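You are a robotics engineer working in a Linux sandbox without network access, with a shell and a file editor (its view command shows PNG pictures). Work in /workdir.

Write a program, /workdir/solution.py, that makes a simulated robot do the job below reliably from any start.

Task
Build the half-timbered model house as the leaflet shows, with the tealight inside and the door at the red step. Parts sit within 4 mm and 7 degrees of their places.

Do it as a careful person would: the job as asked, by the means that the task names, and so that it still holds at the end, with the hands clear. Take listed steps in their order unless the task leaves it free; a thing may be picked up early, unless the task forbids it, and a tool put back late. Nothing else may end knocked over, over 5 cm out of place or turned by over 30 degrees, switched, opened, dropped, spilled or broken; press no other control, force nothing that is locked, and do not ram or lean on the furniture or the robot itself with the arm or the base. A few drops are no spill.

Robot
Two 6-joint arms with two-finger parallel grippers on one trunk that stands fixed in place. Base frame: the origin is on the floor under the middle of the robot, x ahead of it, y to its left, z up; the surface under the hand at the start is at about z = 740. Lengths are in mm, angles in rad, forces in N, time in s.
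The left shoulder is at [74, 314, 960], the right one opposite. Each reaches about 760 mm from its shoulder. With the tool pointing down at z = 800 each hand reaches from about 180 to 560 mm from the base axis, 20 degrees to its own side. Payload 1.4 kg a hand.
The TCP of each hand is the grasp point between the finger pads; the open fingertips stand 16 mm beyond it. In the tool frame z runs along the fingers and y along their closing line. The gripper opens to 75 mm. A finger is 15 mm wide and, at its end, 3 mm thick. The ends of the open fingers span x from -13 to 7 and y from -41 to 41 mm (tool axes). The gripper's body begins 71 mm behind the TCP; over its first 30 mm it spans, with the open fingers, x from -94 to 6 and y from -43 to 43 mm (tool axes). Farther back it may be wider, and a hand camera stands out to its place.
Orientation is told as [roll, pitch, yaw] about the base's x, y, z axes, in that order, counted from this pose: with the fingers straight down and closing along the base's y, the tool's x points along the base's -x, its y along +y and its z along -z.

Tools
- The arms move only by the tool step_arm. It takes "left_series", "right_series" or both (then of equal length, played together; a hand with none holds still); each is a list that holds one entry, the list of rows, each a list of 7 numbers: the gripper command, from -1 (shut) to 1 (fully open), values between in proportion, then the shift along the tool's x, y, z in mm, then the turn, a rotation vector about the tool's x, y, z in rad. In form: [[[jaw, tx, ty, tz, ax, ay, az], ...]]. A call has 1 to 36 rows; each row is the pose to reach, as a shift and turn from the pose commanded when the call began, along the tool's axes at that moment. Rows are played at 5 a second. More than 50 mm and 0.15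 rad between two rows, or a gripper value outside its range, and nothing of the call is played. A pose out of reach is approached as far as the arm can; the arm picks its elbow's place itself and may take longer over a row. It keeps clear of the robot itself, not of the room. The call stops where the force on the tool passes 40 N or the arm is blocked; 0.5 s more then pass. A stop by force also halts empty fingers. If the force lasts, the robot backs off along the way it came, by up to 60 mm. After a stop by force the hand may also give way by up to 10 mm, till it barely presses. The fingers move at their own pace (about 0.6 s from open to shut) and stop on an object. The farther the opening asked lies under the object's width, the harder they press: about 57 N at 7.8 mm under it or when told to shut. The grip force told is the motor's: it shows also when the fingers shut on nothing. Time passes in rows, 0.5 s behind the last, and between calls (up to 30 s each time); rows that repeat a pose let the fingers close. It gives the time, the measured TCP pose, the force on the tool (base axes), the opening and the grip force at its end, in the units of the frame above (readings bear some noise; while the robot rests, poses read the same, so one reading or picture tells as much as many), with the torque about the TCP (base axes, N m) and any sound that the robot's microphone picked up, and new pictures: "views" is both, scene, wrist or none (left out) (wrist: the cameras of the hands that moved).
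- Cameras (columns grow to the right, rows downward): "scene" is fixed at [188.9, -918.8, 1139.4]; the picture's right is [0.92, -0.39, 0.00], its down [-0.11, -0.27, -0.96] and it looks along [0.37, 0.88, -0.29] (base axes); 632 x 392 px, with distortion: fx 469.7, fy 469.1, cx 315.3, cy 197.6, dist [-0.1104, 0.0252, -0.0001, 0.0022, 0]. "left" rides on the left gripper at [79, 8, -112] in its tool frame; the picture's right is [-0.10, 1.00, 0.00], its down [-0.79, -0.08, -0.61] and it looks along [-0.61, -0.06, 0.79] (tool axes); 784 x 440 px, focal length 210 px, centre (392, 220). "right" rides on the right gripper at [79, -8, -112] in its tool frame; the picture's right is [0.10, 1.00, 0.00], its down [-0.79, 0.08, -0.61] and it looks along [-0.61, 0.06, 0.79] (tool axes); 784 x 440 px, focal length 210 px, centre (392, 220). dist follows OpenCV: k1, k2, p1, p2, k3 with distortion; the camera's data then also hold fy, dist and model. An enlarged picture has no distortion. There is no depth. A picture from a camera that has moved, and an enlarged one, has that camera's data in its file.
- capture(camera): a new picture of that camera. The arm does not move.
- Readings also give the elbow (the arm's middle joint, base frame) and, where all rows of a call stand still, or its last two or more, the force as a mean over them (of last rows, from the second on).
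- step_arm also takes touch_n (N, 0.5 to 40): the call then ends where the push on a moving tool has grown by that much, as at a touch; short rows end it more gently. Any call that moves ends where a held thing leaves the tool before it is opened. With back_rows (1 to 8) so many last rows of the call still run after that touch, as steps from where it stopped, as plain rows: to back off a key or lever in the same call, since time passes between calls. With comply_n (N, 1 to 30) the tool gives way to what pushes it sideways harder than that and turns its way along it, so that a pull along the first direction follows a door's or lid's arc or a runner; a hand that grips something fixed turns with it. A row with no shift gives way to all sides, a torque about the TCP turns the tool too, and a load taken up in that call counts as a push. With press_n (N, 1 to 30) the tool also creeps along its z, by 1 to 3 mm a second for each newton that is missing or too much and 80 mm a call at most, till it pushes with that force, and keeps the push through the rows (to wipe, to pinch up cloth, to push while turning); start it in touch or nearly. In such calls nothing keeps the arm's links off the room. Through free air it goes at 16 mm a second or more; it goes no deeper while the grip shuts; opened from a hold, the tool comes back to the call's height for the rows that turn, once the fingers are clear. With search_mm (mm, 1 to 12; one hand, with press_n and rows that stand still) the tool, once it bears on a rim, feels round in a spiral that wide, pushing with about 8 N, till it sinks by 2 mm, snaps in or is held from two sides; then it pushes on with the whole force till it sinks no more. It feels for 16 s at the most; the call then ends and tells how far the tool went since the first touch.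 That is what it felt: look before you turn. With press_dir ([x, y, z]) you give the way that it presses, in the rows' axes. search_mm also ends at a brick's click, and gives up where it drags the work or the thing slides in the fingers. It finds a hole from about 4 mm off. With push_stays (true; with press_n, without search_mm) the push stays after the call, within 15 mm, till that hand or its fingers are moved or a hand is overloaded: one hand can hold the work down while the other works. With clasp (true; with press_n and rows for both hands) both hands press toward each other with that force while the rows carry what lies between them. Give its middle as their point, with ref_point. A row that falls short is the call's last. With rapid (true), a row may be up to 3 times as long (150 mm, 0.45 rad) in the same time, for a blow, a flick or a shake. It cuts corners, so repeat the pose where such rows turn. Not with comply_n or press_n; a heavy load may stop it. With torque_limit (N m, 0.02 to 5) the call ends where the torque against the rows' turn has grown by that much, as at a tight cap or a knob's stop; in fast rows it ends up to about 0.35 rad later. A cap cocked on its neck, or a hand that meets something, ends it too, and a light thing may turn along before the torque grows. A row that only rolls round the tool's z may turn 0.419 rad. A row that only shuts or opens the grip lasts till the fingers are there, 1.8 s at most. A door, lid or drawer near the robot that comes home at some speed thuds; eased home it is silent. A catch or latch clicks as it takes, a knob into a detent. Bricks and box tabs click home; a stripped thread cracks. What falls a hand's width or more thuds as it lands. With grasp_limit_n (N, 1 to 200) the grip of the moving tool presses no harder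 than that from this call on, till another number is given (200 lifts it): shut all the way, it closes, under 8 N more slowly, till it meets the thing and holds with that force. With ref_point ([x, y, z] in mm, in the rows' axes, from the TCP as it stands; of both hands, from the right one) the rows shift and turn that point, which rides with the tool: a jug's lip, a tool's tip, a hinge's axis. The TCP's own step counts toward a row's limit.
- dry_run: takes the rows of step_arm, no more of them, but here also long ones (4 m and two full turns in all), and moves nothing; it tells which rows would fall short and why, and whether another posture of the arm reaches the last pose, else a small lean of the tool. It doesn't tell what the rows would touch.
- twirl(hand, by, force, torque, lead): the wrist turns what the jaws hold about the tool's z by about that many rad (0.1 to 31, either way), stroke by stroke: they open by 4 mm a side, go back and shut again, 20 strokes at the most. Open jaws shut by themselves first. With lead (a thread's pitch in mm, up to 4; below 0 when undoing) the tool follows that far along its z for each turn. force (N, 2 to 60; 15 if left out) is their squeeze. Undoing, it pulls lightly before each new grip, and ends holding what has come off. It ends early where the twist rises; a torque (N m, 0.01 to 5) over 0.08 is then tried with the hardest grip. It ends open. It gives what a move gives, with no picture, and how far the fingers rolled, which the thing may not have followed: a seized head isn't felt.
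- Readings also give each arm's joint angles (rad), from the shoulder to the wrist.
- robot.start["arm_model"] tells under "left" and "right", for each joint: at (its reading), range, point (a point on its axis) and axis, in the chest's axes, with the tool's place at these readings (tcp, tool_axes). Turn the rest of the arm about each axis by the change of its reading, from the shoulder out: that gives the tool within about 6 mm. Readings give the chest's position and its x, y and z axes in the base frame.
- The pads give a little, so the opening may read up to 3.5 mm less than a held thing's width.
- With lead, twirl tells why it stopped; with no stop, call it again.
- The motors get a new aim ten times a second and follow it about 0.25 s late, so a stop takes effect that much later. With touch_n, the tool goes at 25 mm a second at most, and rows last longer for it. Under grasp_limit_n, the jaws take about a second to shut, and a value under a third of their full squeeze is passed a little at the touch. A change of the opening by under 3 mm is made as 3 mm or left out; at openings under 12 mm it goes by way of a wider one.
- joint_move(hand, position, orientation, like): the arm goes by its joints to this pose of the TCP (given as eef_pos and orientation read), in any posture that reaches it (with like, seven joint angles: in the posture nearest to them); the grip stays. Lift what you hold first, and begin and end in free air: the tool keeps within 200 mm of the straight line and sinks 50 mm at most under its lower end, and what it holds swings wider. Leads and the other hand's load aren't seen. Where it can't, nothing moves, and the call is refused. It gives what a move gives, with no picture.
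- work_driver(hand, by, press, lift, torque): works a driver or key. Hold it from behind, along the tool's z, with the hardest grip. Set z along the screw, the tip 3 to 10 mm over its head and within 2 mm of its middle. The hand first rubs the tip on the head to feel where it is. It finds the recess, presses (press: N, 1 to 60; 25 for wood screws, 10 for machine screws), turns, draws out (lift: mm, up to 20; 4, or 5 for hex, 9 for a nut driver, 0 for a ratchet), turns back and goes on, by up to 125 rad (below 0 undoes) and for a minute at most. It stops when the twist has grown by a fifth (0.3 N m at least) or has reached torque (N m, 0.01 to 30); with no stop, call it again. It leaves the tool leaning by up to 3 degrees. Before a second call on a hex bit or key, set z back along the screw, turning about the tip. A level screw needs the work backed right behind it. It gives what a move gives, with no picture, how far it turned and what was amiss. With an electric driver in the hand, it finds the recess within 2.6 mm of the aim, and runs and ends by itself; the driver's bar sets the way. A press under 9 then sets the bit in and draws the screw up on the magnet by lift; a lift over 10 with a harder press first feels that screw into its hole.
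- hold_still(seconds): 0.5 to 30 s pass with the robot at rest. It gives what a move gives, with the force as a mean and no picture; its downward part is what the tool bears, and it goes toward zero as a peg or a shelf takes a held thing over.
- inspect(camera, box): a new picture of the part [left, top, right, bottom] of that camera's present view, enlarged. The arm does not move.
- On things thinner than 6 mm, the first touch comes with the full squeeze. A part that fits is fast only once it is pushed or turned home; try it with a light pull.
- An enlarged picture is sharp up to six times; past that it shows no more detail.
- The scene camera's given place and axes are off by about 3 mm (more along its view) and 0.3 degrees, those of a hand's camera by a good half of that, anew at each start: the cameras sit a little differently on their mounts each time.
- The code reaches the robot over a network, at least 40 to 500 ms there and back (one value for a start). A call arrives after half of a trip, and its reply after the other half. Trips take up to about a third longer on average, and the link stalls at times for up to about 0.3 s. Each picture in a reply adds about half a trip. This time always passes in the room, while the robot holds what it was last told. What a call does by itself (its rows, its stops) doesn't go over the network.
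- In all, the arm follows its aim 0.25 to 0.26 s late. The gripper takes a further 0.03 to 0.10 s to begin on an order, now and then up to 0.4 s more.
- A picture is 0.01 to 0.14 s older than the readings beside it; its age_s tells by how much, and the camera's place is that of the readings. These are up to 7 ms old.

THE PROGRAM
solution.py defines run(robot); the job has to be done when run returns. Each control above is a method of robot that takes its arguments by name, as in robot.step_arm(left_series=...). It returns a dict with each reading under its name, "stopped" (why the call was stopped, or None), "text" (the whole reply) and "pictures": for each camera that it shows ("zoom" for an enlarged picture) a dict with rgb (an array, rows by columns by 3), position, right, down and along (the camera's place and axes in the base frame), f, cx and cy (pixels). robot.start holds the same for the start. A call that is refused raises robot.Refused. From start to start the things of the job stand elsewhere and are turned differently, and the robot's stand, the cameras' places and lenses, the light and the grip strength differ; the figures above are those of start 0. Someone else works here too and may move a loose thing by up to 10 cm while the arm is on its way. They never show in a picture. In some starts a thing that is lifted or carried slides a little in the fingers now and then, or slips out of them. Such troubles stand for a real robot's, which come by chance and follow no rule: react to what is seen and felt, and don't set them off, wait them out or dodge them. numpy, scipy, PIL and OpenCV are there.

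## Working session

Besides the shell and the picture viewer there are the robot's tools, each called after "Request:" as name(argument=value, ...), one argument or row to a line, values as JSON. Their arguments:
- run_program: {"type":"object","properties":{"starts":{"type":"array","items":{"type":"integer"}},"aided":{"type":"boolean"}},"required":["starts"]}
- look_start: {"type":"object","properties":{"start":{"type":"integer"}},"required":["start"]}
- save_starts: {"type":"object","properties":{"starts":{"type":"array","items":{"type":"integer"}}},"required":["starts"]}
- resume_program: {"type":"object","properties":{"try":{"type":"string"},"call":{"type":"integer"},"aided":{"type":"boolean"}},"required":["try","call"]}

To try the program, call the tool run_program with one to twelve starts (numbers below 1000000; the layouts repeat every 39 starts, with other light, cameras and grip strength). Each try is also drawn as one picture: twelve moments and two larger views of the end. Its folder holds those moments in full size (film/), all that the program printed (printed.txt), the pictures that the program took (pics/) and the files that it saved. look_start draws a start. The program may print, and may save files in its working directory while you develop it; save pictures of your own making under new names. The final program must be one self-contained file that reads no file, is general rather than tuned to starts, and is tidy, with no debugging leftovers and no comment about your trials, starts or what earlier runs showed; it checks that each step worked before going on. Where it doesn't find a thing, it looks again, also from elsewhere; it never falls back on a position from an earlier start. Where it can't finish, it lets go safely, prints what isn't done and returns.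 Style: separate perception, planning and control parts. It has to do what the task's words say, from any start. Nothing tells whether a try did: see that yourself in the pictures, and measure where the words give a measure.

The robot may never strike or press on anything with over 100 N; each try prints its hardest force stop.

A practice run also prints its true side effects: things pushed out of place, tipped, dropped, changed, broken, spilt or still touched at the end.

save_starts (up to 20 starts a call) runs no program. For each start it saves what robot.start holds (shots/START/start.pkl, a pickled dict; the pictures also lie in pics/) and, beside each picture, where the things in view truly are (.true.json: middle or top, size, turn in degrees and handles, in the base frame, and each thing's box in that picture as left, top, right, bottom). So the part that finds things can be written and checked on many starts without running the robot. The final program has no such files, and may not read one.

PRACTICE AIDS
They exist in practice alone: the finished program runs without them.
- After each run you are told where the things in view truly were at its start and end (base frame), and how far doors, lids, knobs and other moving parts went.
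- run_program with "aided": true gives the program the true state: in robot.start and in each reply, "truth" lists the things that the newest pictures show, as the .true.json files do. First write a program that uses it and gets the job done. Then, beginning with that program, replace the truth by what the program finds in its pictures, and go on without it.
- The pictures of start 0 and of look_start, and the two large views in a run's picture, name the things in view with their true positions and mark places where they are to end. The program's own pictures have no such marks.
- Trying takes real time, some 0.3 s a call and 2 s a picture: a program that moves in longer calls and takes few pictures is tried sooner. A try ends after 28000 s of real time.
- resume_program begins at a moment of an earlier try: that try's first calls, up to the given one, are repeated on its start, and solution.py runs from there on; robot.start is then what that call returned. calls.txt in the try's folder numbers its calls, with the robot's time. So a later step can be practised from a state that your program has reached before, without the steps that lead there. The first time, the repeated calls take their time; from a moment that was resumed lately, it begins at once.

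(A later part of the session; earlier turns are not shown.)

```bash
cd /workdir && cat src/30_vision.py
```

```text
# ======================================================================
# Perception: fitting a known shape to the edges in a picture
# ======================================================================

LOG_COLOURS = np.log(np.array(list(COLOURS.values()), float) + 10)


class Picture:
    """A pinhole picture; pixel coordinates count from the middle of the first pixel."""

    def __init__(self, data):
        self.rgb = np.ascontiguousarray(data["rgb"])
        self.f = float(data["f"])
        self.centre = np.array([data["cx"], data["cy"]]) - 0.5
        self.size = np.array(self.rgb.shape[1::-1])
        axes = np.c_[data["right"], data["down"], data["along"]]
        self.told = pose(data["position"], Rotation.from_matrix(axes).as_matrix())
        self.light = cv2.GaussianBlur(self.rgb.astype(np.float32) + 10, (0, 0), 0.7)
        self.logs = np.log(self.light)

    def project(self, points):
        return self.f * points[..., :2] / np.maximum(points[..., 2:], 1e-3) + self.centre

    def rays(self, pixels):
        return np.c_[(pixels - self.centre) / self.f, np.ones(len(pixels))]

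    def shows(self, pixels, margin=3):
        u, v = pixels[..., 0], pixels[..., 1]
        return (u > margin) & (v > margin) & (u < self.size[0] - 1 - margin) & (v < self.size[1] - 1 - margin)


def sample(image, pixels):
    grid = np.ascontiguousarray(pixels, np.float32)
    return cv2.remap(image, grid, None, cv2.INTER_LINEAR, borderMode=cv2.BORDER_REPLICATE)


def cast_scene(scene, rays):
    """Depth and colour along camera rays, for shapes posed in the camera's frame."""
    depth = np.full(len(rays), np.inf)
    colour = np.full(len(rays), UNKNOWN)
    ways = unit(rays)
    for shape, place in scene:
        middle = apply(place, shape.middle)
        near = np.flatnonzero(middle @ middle - np.maximum(ways @ middle, 0) ** 2 < shape.radius ** 2)
        if len(near):
            reach, hit = shape.cast(inverse(place)[:3, 3], rays[near] @ place[:3, :3])
            first = reach < depth[near]
            depth[near[first]], colour[near[first]] = reach[first], hit[first]
    return depth, colour


class Edges:
    """The edge points of a group that a picture should show, and what it shows beside them."""

    def __init__(self, picture, group, place, others, count=500):
        rows = group.outline
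        sight = rows[:, :3] - inverse(place)[:3, 3]
        left, right = (sight * rows[:, 6:9]).sum(1) < 0, (sight * rows[:, 9:12]).sum(1) < 0
        sharp = (rows[:, 6:9] * rows[:, 9:12]).sum(1) < 0.85
        points = apply(place, rows[:, :3])
        keep = np.where(sharp, left | right, left ^ right) & (points[:, 2] > 25)
        keep &= picture.shows(picture.project(points))
        rows, points = rows[keep], points[keep]
        pixels = picture.project(points)
        along = picture.project(points + rows[:, 3:6] @ place[:3, :3].T * 0.1) - pixels
        lengths = np.linalg.norm(along, axis=1) * 10 * rows[:, 12]
        self.pitch = max(3.0, lengths.sum() / (2 * count))
        keep = np.diff(np.floor(np.r_[0, np.cumsum(lengths)] / self.pitch)) > 0
        rows, points, pixels, along = rows[keep], points[keep], pixels[keep], unit(along[keep])
        normals = np.c_[-along[:, 1], along[:, 0]]

        beside = np.vstack([pixels, pixels - 1.5 * normals, pixels + 1.5 * normals])
        depth, colour = cast_scene(group.posed(place) + others, picture.rays(beside))
        depth, colour = depth.reshape(3, -1), colour.reshape(3, -1)
        before, after = (points[:, 2] / depth[1:] - 1) * picture.f
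        printed = (colour[1] != colour[2]) & (np.abs(after - before) < 12)  # a print at a grazing angle tells nothing
        keep = (depth[0] > points[:, 2] - 0.4) & (printed | (np.abs(before + after) > 0.3))
        keep &= (colour[1:] != HAND).all(0)

        self.picture = picture
        self.rows, self.pixels, self.normals = rows[keep], pixels[keep], normals[keep]
        self.colours = colour[1:, keep]
        self.contrast = LOG_COLOURS[self.colours[1]] - LOG_COLOURS[self.colours[0]]
        self.contrast[(self.colours == UNKNOWN).any(0)] = 0
        points = points[keep]
        self.gradient = picture.f / points[:, 2:] * np.c_[
            self.normals, -(self.normals * points[:, :2]).sum(1) / points[:, 2]] @ place[:3, :3]
        self.jacobian = np.c_[self.gradient, np.cross(self.rows[:, :3], self.gradient)]
        self.jacobian[:, 5] *= not group.round_about_z
        self.trust = np.clip(np.linalg.norm(self.contrast, axis=1) / 0.6, 0.35, 1.0)

    def evidence(self, reach, near=False):
        """How much the picture looks like each edge, from -reach to reach pixels across it."""
        steps = np.arange(-reach - 2, reach + 3)
        line = self.pixels[:, None] + steps[:, None] * self.normals[:, None]
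        along = np.c_[self.normals[:, 1], -self.normals[:, 0]][:, None]
        profile = sum(sample(self.picture.light, line + k * along) for k in (-2.4, -1.2, 0, 1.2, 2.4))
        # A logarithm draws an edge toward its dark side, so an edge that is near gets one fixed scale.
        profile = profile / profile[:, reach - 2:reach + 7].mean(1, keepdims=True) if near else np.log(profile)
        change = profile[:, 2:] - profile[:, :-2]
        change = (change[:, :-2] + 2 * change[:, 1:-1] + change[:, 2:]) / 3

        # Shade changes brightness but not hue, so the two are judged apart.
        bright = change.mean(2)
        hue = change - bright[..., None]
        want_bright = self.contrast.mean(1)
        want_hue = self.contrast - want_bright[:, None]
        hue_size = np.linalg.norm(want_hue, axis=1)[:, None]
        hue_match = np.einsum("nkc,nc->nk", hue, unit(want_hue))
        sure = np.clip(np.abs(want_bright) / 0.6, 0, 1)[:, None]
        signed = bright * np.sign(want_bright)[:, None]
        strength = np.maximum(signed, -signed * (1 - sure))
        by_hue = np.clip(hue_size / 0.25, 0, 1)
        strength = np.maximum(strength * (1 - 0.6 * by_hue) + 2.5 * by_hue * hue_match, 0)
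        strength *= self.picture.shows(line[:, 2:-2], 1)
        return strength


def find_peaks(strength, most=4):
    """The strongest local maxima of each row: sub-pixel offsets from its middle, and merits."""
    a, b, c = strength[:, :-2], strength[:, 1:-1], strength[:, 2:]
    height = np.where((b > a) & (b >= c), b, 0)
    order = np.argsort(-height, axis=1)[:, :most]
    a, b, c, height = (np.take_along_axis(v, order, 1) for v in (a, b, c, height))
    offset = order + 1 - strength.shape[1] // 2 + 0.5 * (a - c) / np.minimum(a - 2 * b + c, -1e-6)
    merit = height ** 2 / (height ** 2 + 0.07 ** 2) * np.sqrt(height / (height[:, :1] + 1e-6))
    return np.where(height > 0, offset, 1e3), merit


def search_twist(edges, covariance, mean, rng):
    """The small motion that lays the most edges on the picture's, by a narrowing random search."""
    root = np.linalg.cholesky(covariance + 1e-12 * np.eye(6))
    sway = np.linalg.norm(edges.jacobian @ root, axis=1)
    reach = int(np.clip(3 * np.percentile(sway, 90) + 4, 6, 90))
    strength = edges.evidence(reach)
    crest = strength >= cv2.dilate(strength, np.ones((1, 5), np.uint8))
    merit = np.where(crest, strength ** 2 / (strength ** 2 + 0.1 ** 2), 0) * edges.trust[:, None]
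    pick = np.arange(0, len(merit), max(1, len(merit) // 220))
    merit, effect, start = merit[pick], edges.jacobian[pick] @ root, edges.jacobian[pick] @ mean
    sizes, axes = np.linalg.eigh(effect.T @ effect / len(pick))
    steps = np.arange(merit.shape[1])
    tries = rng.normal(size=(2500, 6)) * 1.15
    tries[0] = 0
    blur = max(1.2, np.median(sway) / 3.5)
    while True:
        field = np.zeros((len(merit), len(steps) + 2))
        for k in range(-int(2.5 * blur), int(2.5 * blur) + 1):
            moved = merit[:, np.clip(steps + k, 0, len(steps) - 1)]
            field[:, 1:-1] = np.maximum(field[:, 1:-1], moved * np.exp(-0.5 * (k / blur) ** 2))
        for _ in range(2):
            at = np.clip(np.rint(tries @ effect.T + start).astype(int) + reach + 1, 0, len(steps) + 1)
            score = field[np.arange(len(pick)), at].mean(1) - 0.004 * (tries ** 2).sum(1)
            best = tries[np.argsort(-score)[:60]]
            jitter = np.minimum(0.6 * blur / np.sqrt(np.maximum(sizes, 1e-9)), 0.45)
            tries = np.vstack([best, np.repeat(best, 14, 0) + rng.normal(size=(840, 6)) * jitter @ axes.T])
        if blur <= 1.2:
            return mean + root @ best[0]
        blur = max(1.2, blur / 1.8)


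class Fit:
    """A shape's pose in the camera's frame, with what the edges alone tell of it."""

    def __init__(self, place, edges=None, information=None, pull=None, quality=0.0):
        self.place, self.edges, self.quality = place, edges, quality
        self.information, self.pull = information, pull  # for a twist in the shape's frame
        self.count = 0 if edges is None else len(edges.pixels)


def fit_edges(picture, group, guess, covariance, others, start=None):
    """Refines a guessed pose in the camera's frame, where the others may hide parts of the group."""
    rng = np.random.default_rng(0)
    prior = np.linalg.inv(covariance + np.diag([1e-6] * 3 + [1e-10] * 3))
    place = guess if start is None else start

    for stage in range(2 if start is None else 0):
        edges = Edges(picture, group, place, others)
        if len(edges.pixels) < 12:
            return Fit(guess)
        room = covariance
        if stage:
            room = np.linalg.inv(prior + edges.jacobian.T @ edges.jacobian / len(edges.pixels) / 12)
        place = place @ twist_pose(search_twist(edges, room, np.zeros(6), rng))

    for widths in ((2.5, 1.8, 1.3), (1.3, 1.0, 0.8), (0.8, 0.8, 0.8)):
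        edges = Edges(picture, group, place, others)
        if len(edges.pixels) < 12:
            return Fit(guess)
        offsets, merits = find_peaks(edges.evidence(7, True))
        drift = pose_twist(inverse(guess) @ place)
        twist = np.zeros(6)
        for width in widths:
            miss = offsets - (edges.jacobian @ twist)[:, None]
            odds = merits * np.exp(-0.5 * (miss / width) ** 2)
            share = odds / (odds.sum(1, keepdims=True) + 0.12)
            weight = edges.trust * min(1.0, edges.pitch / 12) / max(0.5, width * 0.6) ** 2
            information = edges.jacobian.T @ (edges.jacobian * (weight * share.sum(1))[:, None])
            pull = edges.jacobian.T @ (weight * (share * offsets).sum(1))
            twist = np.linalg.solve(information + prior, pull - prior @ drift)
        place = place @ twist_pose(twist)
    edges.miss, edges.match = (share * miss).sum(1) / (share.sum(1) + 1e-9), share.sum(1)
    edges.found = (merits * np.exp(-0.5 * (miss / 1.2) ** 2)).max(1)
    quality = float(edges.found @ edges.trust / edges.trust.sum())
    return Fit(place, edges, information, pull - information @ twist, quality)
```

```bash
cd /workdir && cat src/35_search.py src/40_world.py
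```

```text
# ======================================================================
# Perception: finding things on the table by their colours
# ======================================================================

# Redness, blueness and brightness (logarithms, against the table's), and how far each may stray.
TINTS = {
    TABLE: ((0.00, 0.00, -0.10), (0.06, 0.07, 0.80)),
    WOOD: ((0.37, -0.11, 0.24), (0.06, 0.06, 0.50)),
    STONE: ((0.20, 0.14, -0.11), (0.045, 0.05, 0.35)),
    RED: ((0.90, -0.01, -0.17), (0.11, 0.08, 0.40)),
    BRASS: ((0.42, -0.52, -0.10), (0.10, 0.25, 0.50)),
    DARK: ((0.35, -0.05, -1.00), (0.14, 0.16, 0.50)),
    TIMBER: ((0.37, 0.04, -0.53), (0.08, 0.07, 0.40)),
    PLASTER: ((0.19, 0.13, 0.55), (0.045, 0.06, 0.40)),
    BRICK: ((0.58, -0.04, -0.07), (0.11, 0.07, 0.45)),
    GREEN: ((-0.36, -0.10, -0.25), (0.12, 0.07, 0.45)),
    BLUE: ((-0.24, 0.70, 0.00), (0.14, 0.16, 0.45)),
    YELLOW: ((0.30, -0.28, 0.48), (0.07, 0.15, 0.45)),
}
HIDDEN_MATCH = np.uint8(80)  # what a point counts for where it can't be seen


def tints_of(logs):
    return np.stack([logs[..., 0] - logs[..., 1], logs[..., 2] - logs[..., 1], (logs[..., 0] + logs[..., 1] + logs[..., 2]) / 3], -1)


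def table_tint(picture):
    """The tint of the green table top, which takes out a camera's colour cast."""
    tints = tints_of(picture.logs[::4, ::4]).reshape(-1, 3)
    greenness = -tints[:, 0] - tints[:, 1]
    tint = np.median(tints[greenness >= np.percentile(greenness, 70)], 0)
    for _ in range(4):
        tint = np.median(tints[np.linalg.norm(tints[:, :2] - tint[:2], axis=1) < 0.12], 0)
    return tint


def silhouette(picture, bodies, grow=0):
    """The pixels that shapes cover, which are posed in the camera's frame."""
    mask = np.zeros(picture.size[::-1], np.uint8)
    for shape, place in bodies:
        for solid in shape.solids:
            corners = apply(place, solid.corners)
            if corners[:, 2].min() > 5:
                pixels = np.clip(picture.project(corners), -5000, 5000)
                cv2.fillConvexPoly(mask, cv2.convexHull(np.rint(pixels).astype(np.int32)), 1)
    return cv2.dilate(mask, np.ones((2 * grow + 1,) * 2, np.uint8)) > 0


class Template:
    """Coloured points on a group that rests on a floor, and bare floor around it."""

    def __init__(self, group, rest, period, count=150):
        rng = np.random.default_rng(0)
        skin = group.skin
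        points, normals = apply(rest, skin[:, :3]), skin[:, 3:6] @ rest[:3, :3].T
        odds = skin[:, 7] * (normals[:, 2] > -0.3) * np.where(normals[:, 2] > 0.5, 1.0, 0.6)
        for shape, place in group.posed(rest):
            odds *= shape.depths(apply(inverse(place), points + 0.3 * normals)).min(1) > 0
        colours = skin[:, 6].astype(int)
        odds /= np.sqrt(np.bincount(colours, odds)[colours] + 1e-9)
        chosen = np.searchsorted(np.cumsum(odds), (np.arange(count) + 0.5) / count * odds.sum())
        rim = cv2.convexHull(apply(rest, group.corners)[:, :2].astype(np.float32))[:, 0]
        sides = np.roll(rim, -1, 0) - rim
        lengths = np.linalg.norm(sides, axis=1)
        side = np.searchsorted(np.cumsum(lengths), (np.arange(count // 4) + 0.5) / (count // 4) * lengths.sum())
        outward = unit(np.c_[sides[side, 1], -sides[side, 0]])
        around = rim[side] + rng.random((len(side), 1)) * sides[side] + 7 * outward
        self.rest, self.period, self.count, self.floor = rest, period, count, apply(rest, group.corners)[:, 2].min()
        points = np.vstack([points[chosen], np.c_[around, np.full(len(side), self.floor)]])
        self.points = np.float32(np.c_[points, np.ones(len(points))])
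        self.normals = np.float32(np.vstack([normals[chosen], np.c_[outward, np.full(len(side), 0.3)]]))
        self.colours = np.int32(np.r_[colours[chosen], np.full(len(side), TABLE)])


class ColourView:
    """How well each pixel of a picture matches each colour of the kit, in 255ths."""

    def __init__(self, picture, tint):
        self.picture, self.camera, self.covered, self.clear, self.marks = picture, None, None, None, None
        tints = cv2.split(tints_of(picture.logs) - tint.astype(np.float32))
        self.match = np.zeros((len(COLOURS),) + tints[0].shape, np.uint8)
        for colour, (means, strays) in TINTS.items():
            miss = sum(np.square((tint - mean) / stray) for tint, mean, stray in zip(tints, means, strays))
            self.match[colour] = 255 * np.exp(-0.25 * miss)
        self.bare = cv2.morphologyEx(self.match[TABLE], cv2.MORPH_CLOSE, np.ones((3, 3), np.uint8)) > 60

    def aim(self, camera, covered, boards):
        """Takes the camera's pose, the pixels that are explained already, and those of boards that a part may lie on."""
        self.camera, self.covered = camera, covered
        self.clear = self.bare | boards & (np.maximum(self.match[WOOD], self.match[STONE]) > 90)
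        self.match[TABLE] = 255 * self.clear
        marks = np.where(covered, HIDDEN_MATCH, self.match)
        self.marks = np.pad(marks, ((0, 0), (1, 1), (1, 1)), constant_values=HIDDEN_MATCH)

    def scores(self, template, tries):
        """How well the template matches at each x, y and yaw."""
        cos, sin = np.cos(tries[:, 2]), np.sin(tries[:, 2])
        places = np.zeros((len(tries), 3, 4))
        places[:, 0, 0], places[:, 0, 1], places[:, 1, 0], places[:, 1, 1], places[:, 2, 2] = cos, -sin, sin, cos, 1
        places[:, :, 3] = np.c_[tries[:, :2], np.zeros(len(tries))] - self.camera[:3, 3]
        sight = np.einsum("nij,ni->nj", places[:, :, :3], unit(places[:, :, 3] + (0, 0, TABLE_Z)))
        weights = np.sqrt(np.maximum(np.float32(-sight) @ template.normals.T, 0))
        (cx, cy), f = self.picture.centre + 1.5, self.picture.f
        lens = np.float32(np.array([[f, 0, cx], [0, f, cy], [0, 0, 1]]) @ self.camera[:3, :3].T @ places)
        u, v, depth = (lens[:, k] @ template.points.T for k in range(3))
        depth = np.maximum(depth, 1)
        _, height, width = self.marks.shape
        spots = np.clip(v / depth, 0, height - 1).astype(np.int32) * width + np.clip(u / depth, 0, width - 1).astype(np.int32)
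        match = self.marks.ravel()[spots + template.colours * (height * width)] * weights
        on, around = (match[:, part].sum(1) / (255 * weights[:, part].sum(1) + 1e-6)
                      for part in (slice(template.count), slice(template.count, None)))
        return on * (0.3 + 0.7 * around)

    def seeds(self, template, rng):
        """Random poses that each lay one point of the template on a pixel of its colour."""
        bare = np.float32(self.clear[::2, ::2])
        amid_table = np.minimum(2 * cv2.blur(bare, (31, 31)), 1) ** 2 * (1 - bare)
        tries = []
        for colour in np.unique(template.colours[:template.count]):
            odds = np.cumsum(np.float32(self.match[colour, ::2, ::2]) ** 2 * amid_table * ~self.covered[::2, ::2], dtype=float)
            points = np.repeat(template.points[template.colours == colour], 40, 0)
            spots = np.minimum(np.searchsorted(odds, rng.random(len(points)) * odds[-1]), len(odds) - 1)
            rays = self.picture.rays(2.0 * np.c_[spots % bare.shape[1], spots // bare.shape[1]]) @ self.camera[:3, :3].T
            reach = (points[:, 2] - self.camera[2, 3]) / np.minimum(rays[:, 2], -0.05)
            hits = self.camera[:2, 3] + rays[:, :2] * reach[:, None]
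            yaws = rng.random(len(points)) * 2 * np.pi
            arms = (points[:, 0] + 1j * points[:, 1]) * np.exp(1j * yaws)
            tries.append(np.c_[hits[:, 0] - arms.real, hits[:, 1] - arms.imag, yaws])
        return np.vstack(tries)

    def search(self, template, allowed):
        """The best matching poses, among the positions that the function allows."""
        rng = np.random.default_rng(0)
        tries = self.seeds(template, rng)
        size = np.linalg.norm(template.points[:, :2], axis=1).max()
        for keep, step in ((24, 0.14), (14, 0.08), (10, 0.05), (8, 0.025), (3, 0.0)):
            tries = tries[allowed(np.c_[tries[:, :2], np.full(len(tries), template.floor)])]
            if not len(tries):
                return []
            scores, best = self.scores(template, tries), []
            while len(best) < keep and scores.max() > 0:
                top = scores.argmax()
                best.append(np.r_[tries[top], scores[top]])
                turned = np.abs(wrap(tries[:, 2] - tries[top, 2], template.period))
                scores[np.hypot(*(tries[:, :2] - tries[top, :2]).T) + size * turned < 0.5 * size] = 0
            best = np.array(best).reshape(-1, 4)
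            jitter = rng.normal(size=(50 * len(best), 3)) * step * np.array([size, size, 1.5])
            tries = np.vstack([best[:, :3], np.repeat(best[:, :3], 50, 0) + jitter])
        return [(score, flat_pose(x, y, 0, yaw) @ template.rest) for x, y, yaw, score in best]
# ======================================================================
# Perception: one Kalman filter over the arms' errors and the poses of all things
# ======================================================================

OFFSET_ERROR = np.array([1.5, 3.5, 4.0, 3.0, 2.0, 1.5]) * DEG  # of each joint's reading
FLEX_ERROR = np.array([0.0, 2.0, 2.0, 2.0, 2.0, 0.0]) * DEG  # under the hand's weight
PLAY_ERROR = np.array([0.2, 0.12, 0.12, 0.12, 0.25, 0.25]) * DEG
FIT_FLOOR = spread([0.12] * 3, [0.12 * DEG] * 3)  # what no picture tells better
RANGE_FLOOR = 0.005  # likewise for a distance from the camera, as a share of it
ON_TABLE = spread(150, 150, 0.3, 0.1 * DEG, 0.1 * DEG, 1.0)
FALLEN = spread(150, 150, 2.5, 5 * DEG, 5 * DEG, 1.0)


def stands_on_table(kind, place):
    return place[2, 2] > 0.999 and abs(place[2, 3] - TABLE_Z - kind.stand) < 2


def lying_doubt(kind, place):
    """The doubt about a thing that lies somewhere, in its own axes."""
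    axes = adjoint(pose(kind.shape.middle, place[:3, :3].T))
    return axes @ (ON_TABLE if stands_on_table(kind, place) else FALLEN) @ axes.T


class Node:
    """A frame with an uncertain pose on its support: the room (None), a hand or a thing."""

    def __init__(self, support, place, slot):
        self.support, self.place, self.slot = support, place, slot

    @property
    def pose(self):
        return self.place if self.support is None else self.support.pose @ self.place

    def jacobian(self, size):
        """How the filter's states move the frame, as twists in the base frame."""
        out = np.zeros((6, size)) if self.support is None else self.support.jacobian(size)
        out[:, self.slot] += adjoint(self.pose)
        return out

    def correct(self, change):
        self.place = self.place @ twist_pose(change[self.slot])


class Thing(Node):
    def __init__(self, kind, support, place, slot):
        super().__init__(support, place, slot)
        self.kind, self.seat = kind, None  # its goal, once it is built in
        self.futile = set()  # the shoves that hardly moved it
        self.haunts = []  # the seats that it was last taken from and bound for
        self.fumbles = 0  # the tries to set it down since it was taken

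    @property
    def built(self):
        return self.seat is not None

    @property
    def known(self):
        return self.pose[2, 3] > 0


class Hand:
    """An arm's readings, and its offsets, flex and play, which lead from them to the truth."""

    def __init__(self, name, slot):
        self.name, self.side, self.slot = name, 1 if name == "right" else -1, slot
        self.errors = np.zeros(18)
        self.support = self.camera = self.tint = None
        self.read_joints, self.opening = np.zeros(6), FULL_OPENING

    def loads(self, q):
        """The lever that the hand's weight has on each joint, in 300 mm."""
        points, axes, tool = chain(q, self.side)
        arms = apply(tool, (-44, 0, -110))[..., None, :] - points
        return (arms[..., 0] * axes[..., 1] - arms[..., 1] * axes[..., 0]) / 300

    def effects(self, q):
        """The joint errors that each state causes in this posture."""
        return np.hstack([np.eye(6), np.diag(self.loads(q)), np.eye(6)])

    def error_at(self, q):
        return self.errors[:6] + self.loads(q) * self.errors[6:12] + self.errors[12:]

    def reading_for(self, q):
        """What the joints read when they truly stand at these angles."""
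        return q - self.error_at(q - self.error_at(q))

    def update(self):
        self.joints = self.read_joints + self.error_at(self.read_joints)
        self.pose = forward(self.joints, self.side)

    def jacobian(self, size):
        points, axes, _ = chain(self.joints, self.side)
        out = np.zeros((6, size))
        out[:, self.slot] = np.vstack([np.cross(points, axes).T, axes.T]) @ self.effects(self.read_joints)
        return out

    def correct(self, change):
        self.errors = self.errors + change[self.slot]
        self.update()


class World:
    def __init__(self):
        self.covariance = np.zeros((0, 0))
        self.nodes, self.things, self.hands = [], [], []

    def new_slot(self, covariance):
        size = len(self.covariance)
        self.covariance = np.pad(self.covariance, (0, len(covariance)))
        self.covariance[size:, size:] = covariance
        return slice(size, size + len(covariance))

    def add_hand(self, name):
        hand = Hand(name, None)
        covariance = spread(OFFSET_ERROR, FLEX_ERROR, PLAY_ERROR)
        # The tool is turned by degrees, but displaced by some millimetres only.
        for q in (np.array([0.3, 0.4, 1.4, 1.3, 1.57, 0.0]), np.array([0.0, 0.9, 1.1, 0.7, 1.57, 0.0])):
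            shift = tool_jacobian(q, hand.side)[:3] @ hand.effects(q)
            spreading = covariance @ shift.T
            covariance -= spreading @ np.linalg.solve(shift @ spreading + 7.0 ** 2 * np.eye(3), spreading.T)
        hand.slot = self.new_slot(covariance)
        self.nodes.append(hand)
        self.hands.append(hand)
        return hand

    def add_camera(self, support, place, covariance):
        self.nodes.append(Node(support, place, self.new_slot(covariance)))
        return self.nodes[-1]

    def add_thing(self, kind, support, place, covariance):
        self.things.append(Thing(kind, support, place, self.new_slot(covariance)))
        self.nodes.append(self.things[-1])
        return self.things[-1]

    def take_readings(self, hand, joints, opening):
        """After a move, the play in the joints is in part a new one."""
        travel = np.abs(joints - hand.read_joints)
        if travel.max() > 1e-4:
            kept = np.exp(-travel / 0.5 - 0.15 * np.minimum(travel / 0.004, 1))
            play = np.arange(hand.slot.stop - 6, hand.slot.stop)
            self.covariance[play] *= kept[:, None]
            self.covariance[:, play] *= kept
            self.covariance[play, play] += (1 - kept ** 2) * PLAY_ERROR ** 2
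            hand.errors[-6:] *= kept
        hand.read_joints, hand.opening = joints, opening
        hand.update()

    def relative_jacobian(self, node, other):
        """How the states move a frame against another, as twists in the frame itself."""
        size = len(self.covariance)
        return adjoint(inverse(node.pose)) @ (node.jacobian(size) - (0 if other is None else other.jacobian(size)))

    def doubt(self, node, other):
        jacobian = self.relative_jacobian(node, other)
        return jacobian @ self.covariance @ jacobian.T

    def loosen(self, node, covariance):
        self.covariance[node.slot, node.slot] += covariance

    def reset(self, node, support, place, covariance):
        """Forgets what was known of a pose."""
        node.support, node.place = support, place
        self.covariance[node.slot] = self.covariance[:, node.slot] = 0
        self.loosen(node, covariance)

    def hand_over(self, node, support):
        """Lets a thing ride on another support from now on, where it is."""
        change = np.eye(len(self.covariance))
        change[node.slot] = self.relative_jacobian(node, support)
        node.place = node.pose if support is None else inverse(support.pose) @ node.pose
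        node.support = support
        self.covariance = change @ self.covariance @ change.T

    def absorb(self, node, other, place, information, pull=None):
        """Takes in a measurement of a frame's pose in another frame."""
        pull = np.zeros(6) if pull is None else pull
        applied = np.zeros(len(self.covariance))
        for _ in range(4):
            jacobian = self.relative_jacobian(node, other)
            believed = node.pose if other is None else inverse(other.pose) @ node.pose
            miss = pose_twist(inverse(believed) @ place) + jacobian @ applied
            spreading = self.covariance @ jacobian.T
            gain = spreading @ np.linalg.inv(np.eye(6) + information @ jacobian @ spreading)
            change = gain @ (information @ miss + pull) - applied
            for each in self.nodes:
                each.correct(change)
            applied += change
            if np.abs(jacobian @ change * [1, 1, 1, 100, 100, 100]).max() < 1.5:
                break
        self.covariance -= gain @ information @ spreading.T
        self.covariance = (self.covariance + self.covariance.T) / 2

    def absorb_fit(self, thing, camera, fit):
        """Takes in a fit, no surer than the floor allows about the middle of what was seen."""
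        middle = fit.edges.rows[:, :3].mean(0)
        lever, ray = adjoint(pose(middle)), np.r_[RANGE_FLOOR * (middle - inverse(fit.place)[:3, 3]), 0, 0, 0]
        soften = np.linalg.inv(np.eye(6) + fit.information @ lever @ (FIT_FLOOR + np.outer(ray, ray)) @ lever.T)
        self.absorb(thing, camera, fit.place, soften @ fit.information, soften @ fit.pull)

    def riders(self, support):
        return [thing for thing in self.things if thing.support is support]

    def carriers(self, kind):
        """The built parts on which a kind of part comes to rest."""
        return [thing for thing in self.things if thing.built and kind in CARRIERS and thing.kind is CARRIERS[kind][0]]

    def seat_pose(self, kind, goal):
        """Where a part's goal lies, given how the parts that carry it really stand."""
        carriers = self.carriers(kind) if goal.final else []
        if not carriers:
            return goal.pose
        meant, found = (np.vstack([apply(place, CARRIERS[kind][1]) for place in places])[:, :2] @ (1, 1j)
                        for places in zip(*((each.seat.place, each.place) for each in carriers)))
        turn = np.angle(np.vdot(meant - meant.mean(), found - found.mean()))
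        shift = found.mean() - np.exp(1j * turn) * meant.mean()
        return goal.support.pose @ flat_pose(shift.real, shift.imag, 0, turn) @ goal.place

    def group(self, thing):
        """A thing together with all that stands on it."""
        return Group([(thing.kind.shape, np.eye(4))] + [(rider.kind.shape, rider.place) for rider in self.riders(thing)])
```

```bash
cd /workdir && cat src/45_sight.py src/68_lookout.py
```

```text
# ======================================================================
# Perception: keeping the world up to date from the hands' cameras
# ======================================================================

WORK_AREA = np.array([[110.0, -700.0], [950.0, 800.0]])
GOOD_FIT = 0.42
GOOD_MATCH = 0.3


def in_work_area(points):
    return ((points[:, :2] > WORK_AREA[0]) & (points[:, :2] < WORK_AREA[1])).all(-1)


class View:
    """A picture from a hand's camera, with the readings that belong to it."""

    def __init__(self, picture, hand):
        self.picture, self.hand = picture, hand
        self.readings = hand.read_joints, hand.opening
        if hand.tint is None:
            hand.tint = table_tint(self.picture)

    def colours(self):
        return ColourView(self.picture, self.hand.tint)


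class Sight:
    def __init__(self, world):
        self.world = world

    @contextlib.contextmanager
    def through(self, view):
        """Puts the hand where it was for this view, and gives its camera."""
        now = view.hand.read_joints, view.hand.opening
        self.world.take_readings(view.hand, *view.readings)
        yield view.hand.camera
        self.world.take_readings(view.hand, *now)

    def bodies(self, camera, without=()):
        """The robot and the known things, posed in a camera's frame."""
        back = inverse(camera.pose)
        out = [(thing.kind.shape, back @ thing.pose) for thing in self.world.things if thing not in without]
        for hand in self.world.hands:
            out += [(shape, back @ hand.pose @ place) for shape, place in hand_bodies(hand.opening, FINGER_SHADES)
                    if shape is not CAMERA_MOUNT or camera is not hand.camera]
            out += [(LINK_BALL, back @ pose(centre)) for centre in link_balls(chain(hand.joints, hand.side)[0])[:-2]]
        return out + [(STAND, back)]

    def fit(self, view, thing, covariance=None):
        """Fits a thing, with all that stands on it, to a view."""
        camera = view.hand.camera
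        if covariance is None:
            covariance = 1.5 * self.world.doubt(thing, camera) + spread([0.4] * 3, [0.3 * DEG] * 3)
        others = self.bodies(camera, [thing] + self.world.riders(thing)) + [(TABLE_TOP, inverse(camera.pose))]
        return fit_edges(view.picture, self.world.group(thing), inverse(camera.pose) @ thing.pose, covariance, others)

    def follow(self, view, thing, leeway=None, least=GOOD_FIT, margin=0.07):
        """Measures a thing near where it is believed to be, or within some leeway.

        Tells whether it is there; None if too little of it shows.
        """
        with self.through(view) as camera:
            fit = self.fit(view, thing)
            if fit.count < 30:
                return None
            if leeway is not None:
                wide = self.fit(view, thing, self.world.doubt(thing, camera) + leeway + spread([0.4] * 3, [0.3 * DEG] * 3))
                if wide.count >= 30 and wide.quality > max(fit.quality + margin, least):
                    self.world.loosen(thing, leeway)
                    fit = wide
            if fit.quality < least:
                return False
            self.world.absorb_fit(thing, camera, fit)
        return True

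    def candidates(self, view, thing, templates, allowed, boards):
        with self.through(view) as camera:
            known = self.bodies(camera, [thing] + self.world.riders(thing) + boards)
            floors = [(board.kind.shape, inverse(camera.pose) @ board.pose) for board in boards]
            view.colours.aim(camera.pose, silhouette(view.picture, known, 2), silhouette(view.picture, floors, 2))
            return [(score, place, view) for template in templates
                    for score, place in view.colours.search(template, allowed)]

    def try_candidate(self, view, thing, place):
        """Fits a thing near a pose that its colours suggest; also gives the match of its colours there."""
        with self.through(view) as camera:
            self.world.reset(thing, None, place, lying_doubt(thing.kind, place))
            covariance = self.world.doubt(thing, camera)
            middle = thing.kind.shape.middle
            ray = unit(middle - apply(inverse(place), camera.pose[:3, 3]))
            across = (np.eye(3) - np.outer(ray, ray)) @ np.c_[np.eye(3), -skew(middle)]
            told = np.vstack([across / 4.0, np.r_[0, 0, 0, place[2, :3]] * thing.kind.shape.radius / 5.0])
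            return self.fit(view, thing, np.linalg.inv(np.linalg.inv(covariance) + told.T @ told))

    def find(self, views, thing, allowed=in_work_area, boards=()):
        """Searches the views for a thing on the table, and tells whether it was found.

        With boards, it may also have fallen over, or onto one of them.
        """
        kind, before = thing.kind, (thing.support, thing.place)
        floors = {TABLE_Z} | {TABLE_Z + BOARD_TOPS[board.kind] for board in boards}
        templates = [Template(self.world.group(thing), kind.lying(turn, floor), 2 * np.pi / (len(kind.turns) if turn[2, 2] > 0.99 else 1))
                     for turn in [np.eye(3), *(kind.falls if boards else ())] for floor in sorted(floors)]
        found = [each for view in views for each in self.candidates(view, thing, templates, allowed, list(boards))]
        found.sort(key=lambda each: -each[0])
        best = (0.0,)
        for score, place, view in found[:5 + len(templates)]:
            if score < GOOD_MATCH or score + 0.7 < best[0]:
                break
            for turn in (0, np.pi)[:1 + (kind in LOPSIDED)]:
                turned = place @ pose(rotation=rot_z(turn))
                fit = self.try_candidate(view, thing, turned)
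                if fit.quality > GOOD_FIT and score + fit.quality > best[0]:
                    best = score + fit.quality, turned, view, fit
        if len(best) == 1:
            self.world.reset(thing, *before, ON_TABLE)
            return False
        _, place, view, fit = best
        with self.through(view) as camera:
            self.world.reset(thing, None, place, lying_doubt(kind, place))
            self.world.absorb_fit(thing, camera, fit)
        for other in views:
            if other is not view:
                self.follow(other, thing, least=0.55)
        return True

    def pick_turn(self, views, thing, turns):
        """Turns a thing about its own z to where it explains the most edges."""
        place, merits = thing.place, np.zeros(len(turns))
        for (number, turn), view in itertools.product(enumerate(turns), views):
            thing.place = place @ pose(rotation=rot_z(turn))
            with self.through(view):
                edges = self.fit(view, thing, spread([0.8] * 3, [1 * DEG] * 3)).edges
            merits[number] += 0 if edges is None else edges.pitch * (edges.found - 0.3).sum() / view.picture.f
        self.world.reset(thing, thing.support, place @ pose(rotation=rot_z(turns[merits.argmax()])), spread([1.5] * 3, [2 * DEG] * 3))
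        return merits


class Camera:
    """Takes enlarged pictures with a hand's camera."""

    def __init__(self, robot, world, hand):
        self.robot, self.world, self.hand = robot, world, hand
        self.full = Picture(robot.start["pictures"][hand.name])
        self.mount = inverse(forward(hand.read_joints, hand.side)) @ self.full.told
        hand.camera = world.add_camera(hand, self.mount, spread([2] * 3, [0.2 * DEG] * 3))

    def view(self, box):
        picture = Picture(self.robot.inspect(camera=self.hand.name, box=[int(edge) for edge in box])["pictures"]["zoom"])
        self.world.take_readings(self.hand, joints_for(picture.told @ inverse(self.mount), self.hand.side), self.hand.opening)
        return View(picture, self.hand)

    def wide_view(self):
        width, height = self.full.size
        return self.view(np.array([0.194, 0, 0.806, 0.614]) * (width, height, width, height))

    def view_of(self, points, margin=12.0):
        """A view that just holds some points, with a margin in mm."""
        local = apply(inverse(self.hand.camera.pose), points)
        local[:, 2] = np.maximum(local[:, 2], 30)
        pixels, rims = self.full.project(local), self.full.f * margin / local[:, 2:]
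        low, high = np.maximum((pixels - rims).min(0), 0), np.minimum((pixels + rims).max(0), self.full.size)
        half = self.full.size / 2 * np.clip(((high - low) / self.full.size).max(), 1 / 6, 1)
        middle = np.clip((low + high) / 2, half, self.full.size - half)
        return self.view(np.r_[middle - half, middle + half])
# ======================================================================
# Perception at work: finding the kit, and checking each step
# ======================================================================

SURVEY_POSES = [(-3 * DEG, 270, 1015), (25 * DEG, 370, 1105)]  # lean, reach and height of the tools
LOOK_SPOTS = [(x, y, TABLE_Z) for x in (620, 350) for y in (-400, -50, 100, 450)]
LOOSE_KINDS = (PLINTH, PANEL_RACK, POST_RACK, FRAME, ROOF, ROOF, GABLE, GABLE, RIDGE, CHIMNEY, TEALIGHT)
UNSEEN = pose((0, 0, -5000))
IN_RACK = spread(0.4, 0.4, 0.2, 1 * DEG, 1 * DEG, 2 * DEG)
SEATED = spread(0.6, 0.6, 0.2, 0.5 * DEG, 0.5 * DEG, 1.5 * DEG)
ASTRAY = spread([3] * 3, [5 * DEG] * 3)
FLAT = spread(0, 0, 0.3, 0.1 * DEG, 0.1 * DEG, 0)
SEARCH_RADIUS = 160.0


def sliding(thing, shift, turn):
    """The doubt that comes of sliding over the table, in the thing's axes."""
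    axes = adjoint(pose(rotation=thing.pose[:3, :3].T))
    return axes @ spread(shift, shift, 0, 0, 0, turn) @ axes.T


def between_pads(thing, shift, turn, across=0.0, tilt=0.0):
    """The doubt that comes of sliding between the fingers, in the thing's axes."""
    axes = adjoint(inverse(thing.place) @ pose((0, 0, PAD)))
    return axes @ spread(shift, across, shift, tilt, turn, tilt) @ axes.T


def corners_of(thing):
    return apply(thing.pose, thing.kind.hull.corners)


def base_of(thing):
    """The thing that stands on the table, with this one on it."""
    return thing if thing.support is None else base_of(thing.support)


def offset_between(kind, place, other):
    """How far the middle of a thing lies from where it would at another pose, and how far it is turned."""
    middle = pose(kind.shape.middle)
    distance, angle = min((gap(place @ middle, other @ turn @ middle) for turn in kind.turns), key=lambda each: each[1])
    if kind.shape.round_about_z:
        angle = np.arccos(min(1.0, place[:3, 2] @ other[:3, 2]))
    return distance, angle


class Lookout:
    def __init__(self, crew):
        self.crew, self.world, self.cameras, self.sight = crew, crew.world, crew.cameras, Sight(crew.world)
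        for kind in LOOSE_KINDS:
            thing = self.world.add_thing(kind, None, UNSEEN, ON_TABLE)
            for racked, place in RACKED.get(kind, ()):
                self.world.add_thing(racked, thing, place, IN_RACK)

    def survey(self):
        """Finds the kit on the table; looks from more places for what doesn't show at first."""
        planner, views = self.crew.planner, []
        for lean, reach, height in SURVEY_POSES:
            for hand, arm in self.crew.arms.items():
                tool = pose(arm_base(hand.side) * [1, 1, 0] + (reach, 0, height), rot_y(-lean) @ FINGERS_DOWN)
                with contextlib.suppress(Trouble):
                    arm.travel([hand.joints, joints_for(tool, hand.side)])
                views.append(self.cameras[hand].wide_view())
                planner.waiting[hand] = hand.joints
        missing = [thing for thing in self.world.things if thing.support is None and not self.sight.find(views, thing)]
        planner.ground = Ground(self.sight, views)
        for spot in LOOK_SPOTS:
            if missing and (view := self.view_from_elsewhere(np.array(spot))):
                views.append(view)
                missing = [thing for thing in missing if not self.sight.find([view], thing)]
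                planner.ground = Ground(self.sight, views)

    def view_from_elsewhere(self, spot, distance=380.0, radius=SEARCH_RADIUS):
        """A view of the table round a spot, from a new place each time; None if no hand gets there."""
        for hand in sorted(self.world.hands, key=lambda hand: hand.side * spot[1] + self.crew.rng.normal(0, 80)):
            last = unit(hand.camera.pose[:3, 3] - spot)
            joints = viewpoint(self.crew.planner.room(hand), self.crew.cover(hand), spot, distance, 55 * DEG, self.crew.rng,
                               lambda q, cameras: 12 * np.maximum(unit(cameras - spot) @ last - 0.8, 0))
            with contextlib.suppress(Trouble):
                if joints is not None:
                    self.crew.step_aside(self.crew.other(hand))
                    self.crew.go_to(hand, joints)
                    return self.view_round(hand, spot, radius)
        return None

    def view_round(self, hand, spot, radius=SEARCH_RADIUS):
        return self.cameras[hand].view_of(np.c_[circle(radius, *spot[:2], 8), np.full(8, TABLE_Z + 30)], 0)

    def looks(self, spot):
        """Views round a spot, if there is one, and then of the whole table; each with the distance to search within."""
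        if spot is not None:
            yield [self.view_round(hand, spot) for hand in self.world.hands], SEARCH_RADIUS
        for each, radius in [(spot, SEARCH_RADIUS)] * 3 * (spot is not None) + [(np.array(each), np.inf) for each in LOOK_SPOTS]:
            if view := self.view_from_elsewhere(each):
                yield [view], radius

    def search(self, thing):
        """Looks for a thing in the seats that it may have dropped into, near where it was, and then everywhere."""
        spot = np.r_[apply(thing.pose, thing.kind.shape.middle)[:2], TABLE_Z] if thing.known else None
        boards = [each for each in self.world.things if each.kind in BOARD_TOPS and each.known and thing.kind.holds]
        floors = Room(None, np.full(MAP_SIZE, TABLE_Z), [Body(board.kind.hull, board.pose) for board in boards]).heights
        thing.seat = None
        if thing.kind.holds:
            self.world.reset(thing, None, UNSEEN, ON_TABLE)
        for views, radius in self.looks(spot):
            for goal in thing.haunts:
                if self.shows_at(views, thing, goal, 0.55):
                    return self.accept(thing, goal)
                self.world.reset(thing, None, UNSEEN, ON_TABLE)

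            def allowed(points):
                near = spot is None or np.linalg.norm(points[:, :2] - spot[:2], axis=1) < radius
                return near & in_work_area(points) & (np.abs(look_up(floors, points) - points[:, 2]) < 5)

            if self.sight.find(views, thing, allowed, boards):
                return self.look_closer(thing)
        return self.world.reset(thing, None, UNSEEN, ON_TABLE)

    def look_closer(self, thing):
        """Measures a part that has fallen from near by, from two sides."""
        if stands_on_table(thing.kind, thing.pose) and thing.kind.stand < 10:
            return
        views = []
        for _ in range(2):
            if view := self.view_from_elsewhere(apply(thing.pose, thing.kind.shape.middle), 240, 80):
                views.append(view)
                self.sight.follow(view, thing, spread([4] * 3, [6 * DEG] * 3))
        if thing.kind.stand > 10:
            self.sight.pick_turn(views, thing, np.arange(4 // len(thing.kind.turns)) * np.pi / 2)

    def locate(self, hand, thing, leeway=(10, 7 * DEG)):
        """Measures a thing that a hand works on; tells whether it is there, or None if it is hidden."""
        base = base_of(thing)
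        view = self.cameras[hand].view_of(np.vstack([corners_of(thing), corners_of(base)]), 10 + leeway[0])
        there = self.sight.follow(view, base, sliding(base, *leeway))
        if there and base is not thing:
            self.sight.follow(view, thing, least=0.3)
        return there

    def sight_work(self, hand, thing, goal, close):
        """Measures a held part against the place where it goes, with both cameras."""
        support, corners = goal.support, thing.kind.hull.corners
        foot = corners[corners[:, 2] < 20]
        points = np.vstack([apply(thing.pose, foot if close else corners), apply(goal.pose @ pose((0, 0, goal.depth)), foot)])
        view = self.cameras[hand].view_of(points if close or support is None else np.vstack([points, corners_of(support)]),
                                          35 if close else 10)
        if support is not None and self.sight.follow(view, support, sliding(support, 8, 5 * DEG)) is False and not close:
            raise Missing(support)
        found = self.sight_part(view, thing, goal, between_pads(thing, 4, 8 * DEG))
        if not found:
            found = self.sight.follow(view, thing, between_pads(thing, 9, 22 * DEG))
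        if goal.final:
            view = self.cameras[self.crew.other(hand)].view_of(np.vstack([points, corners_of(support)]), 10)
            found = self.sight.follow(view, support) and self.sight_part(view, thing, goal) or found
        if found is False and support is not None:
            raise Trouble(f"the {thing.kind.name} doesn't show in the hand")

    def sight_part(self, view, thing, goal, leeway=None):
        for carrier in self.world.carriers(thing.kind) if goal.final else ():
            self.sight.follow(view, carrier)
        return self.sight.follow(view, thing, leeway)

    def shows_at(self, views, thing, goal, least=GOOD_FIT):
        """Takes a part to stand at a goal, and tells whether the views show it there or close by."""
        support = goal.support
        self.world.reset(thing, support, inverse(support.pose) @ self.world.seat_pose(thing.kind, goal), SEATED)
        return any([self.sight.follow(view, support, sliding(support, 8, 5 * DEG)) is not False
                    and self.sight.follow(view, thing, ASTRAY, least, 0.1) for view in views])

    @staticmethod
    def accept(thing, goal):
        distance, angle = offset_between(thing.kind, thing.pose, goal.pose)
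        if distance > 3.5 or angle > 6 * DEG:
            raise Trouble(f"the {thing.kind.name} stands {distance:.1f} mm and {angle / DEG:.0f} degrees off")
        thing.seat = goal if goal.final else None

    def confirm(self, hand, thing, goal):
        """Looks whether a part that was let go stands at its goal."""
        points = np.vstack([corners_of(thing), corners_of(goal.support)])
        views = [self.cameras[each].view_of(points) for each in [hand, self.crew.other(hand)][:1 + goal.final]]
        if not self.shows_at(views, thing, goal):
            raise Missing(thing)
        self.accept(thing, goal)
```

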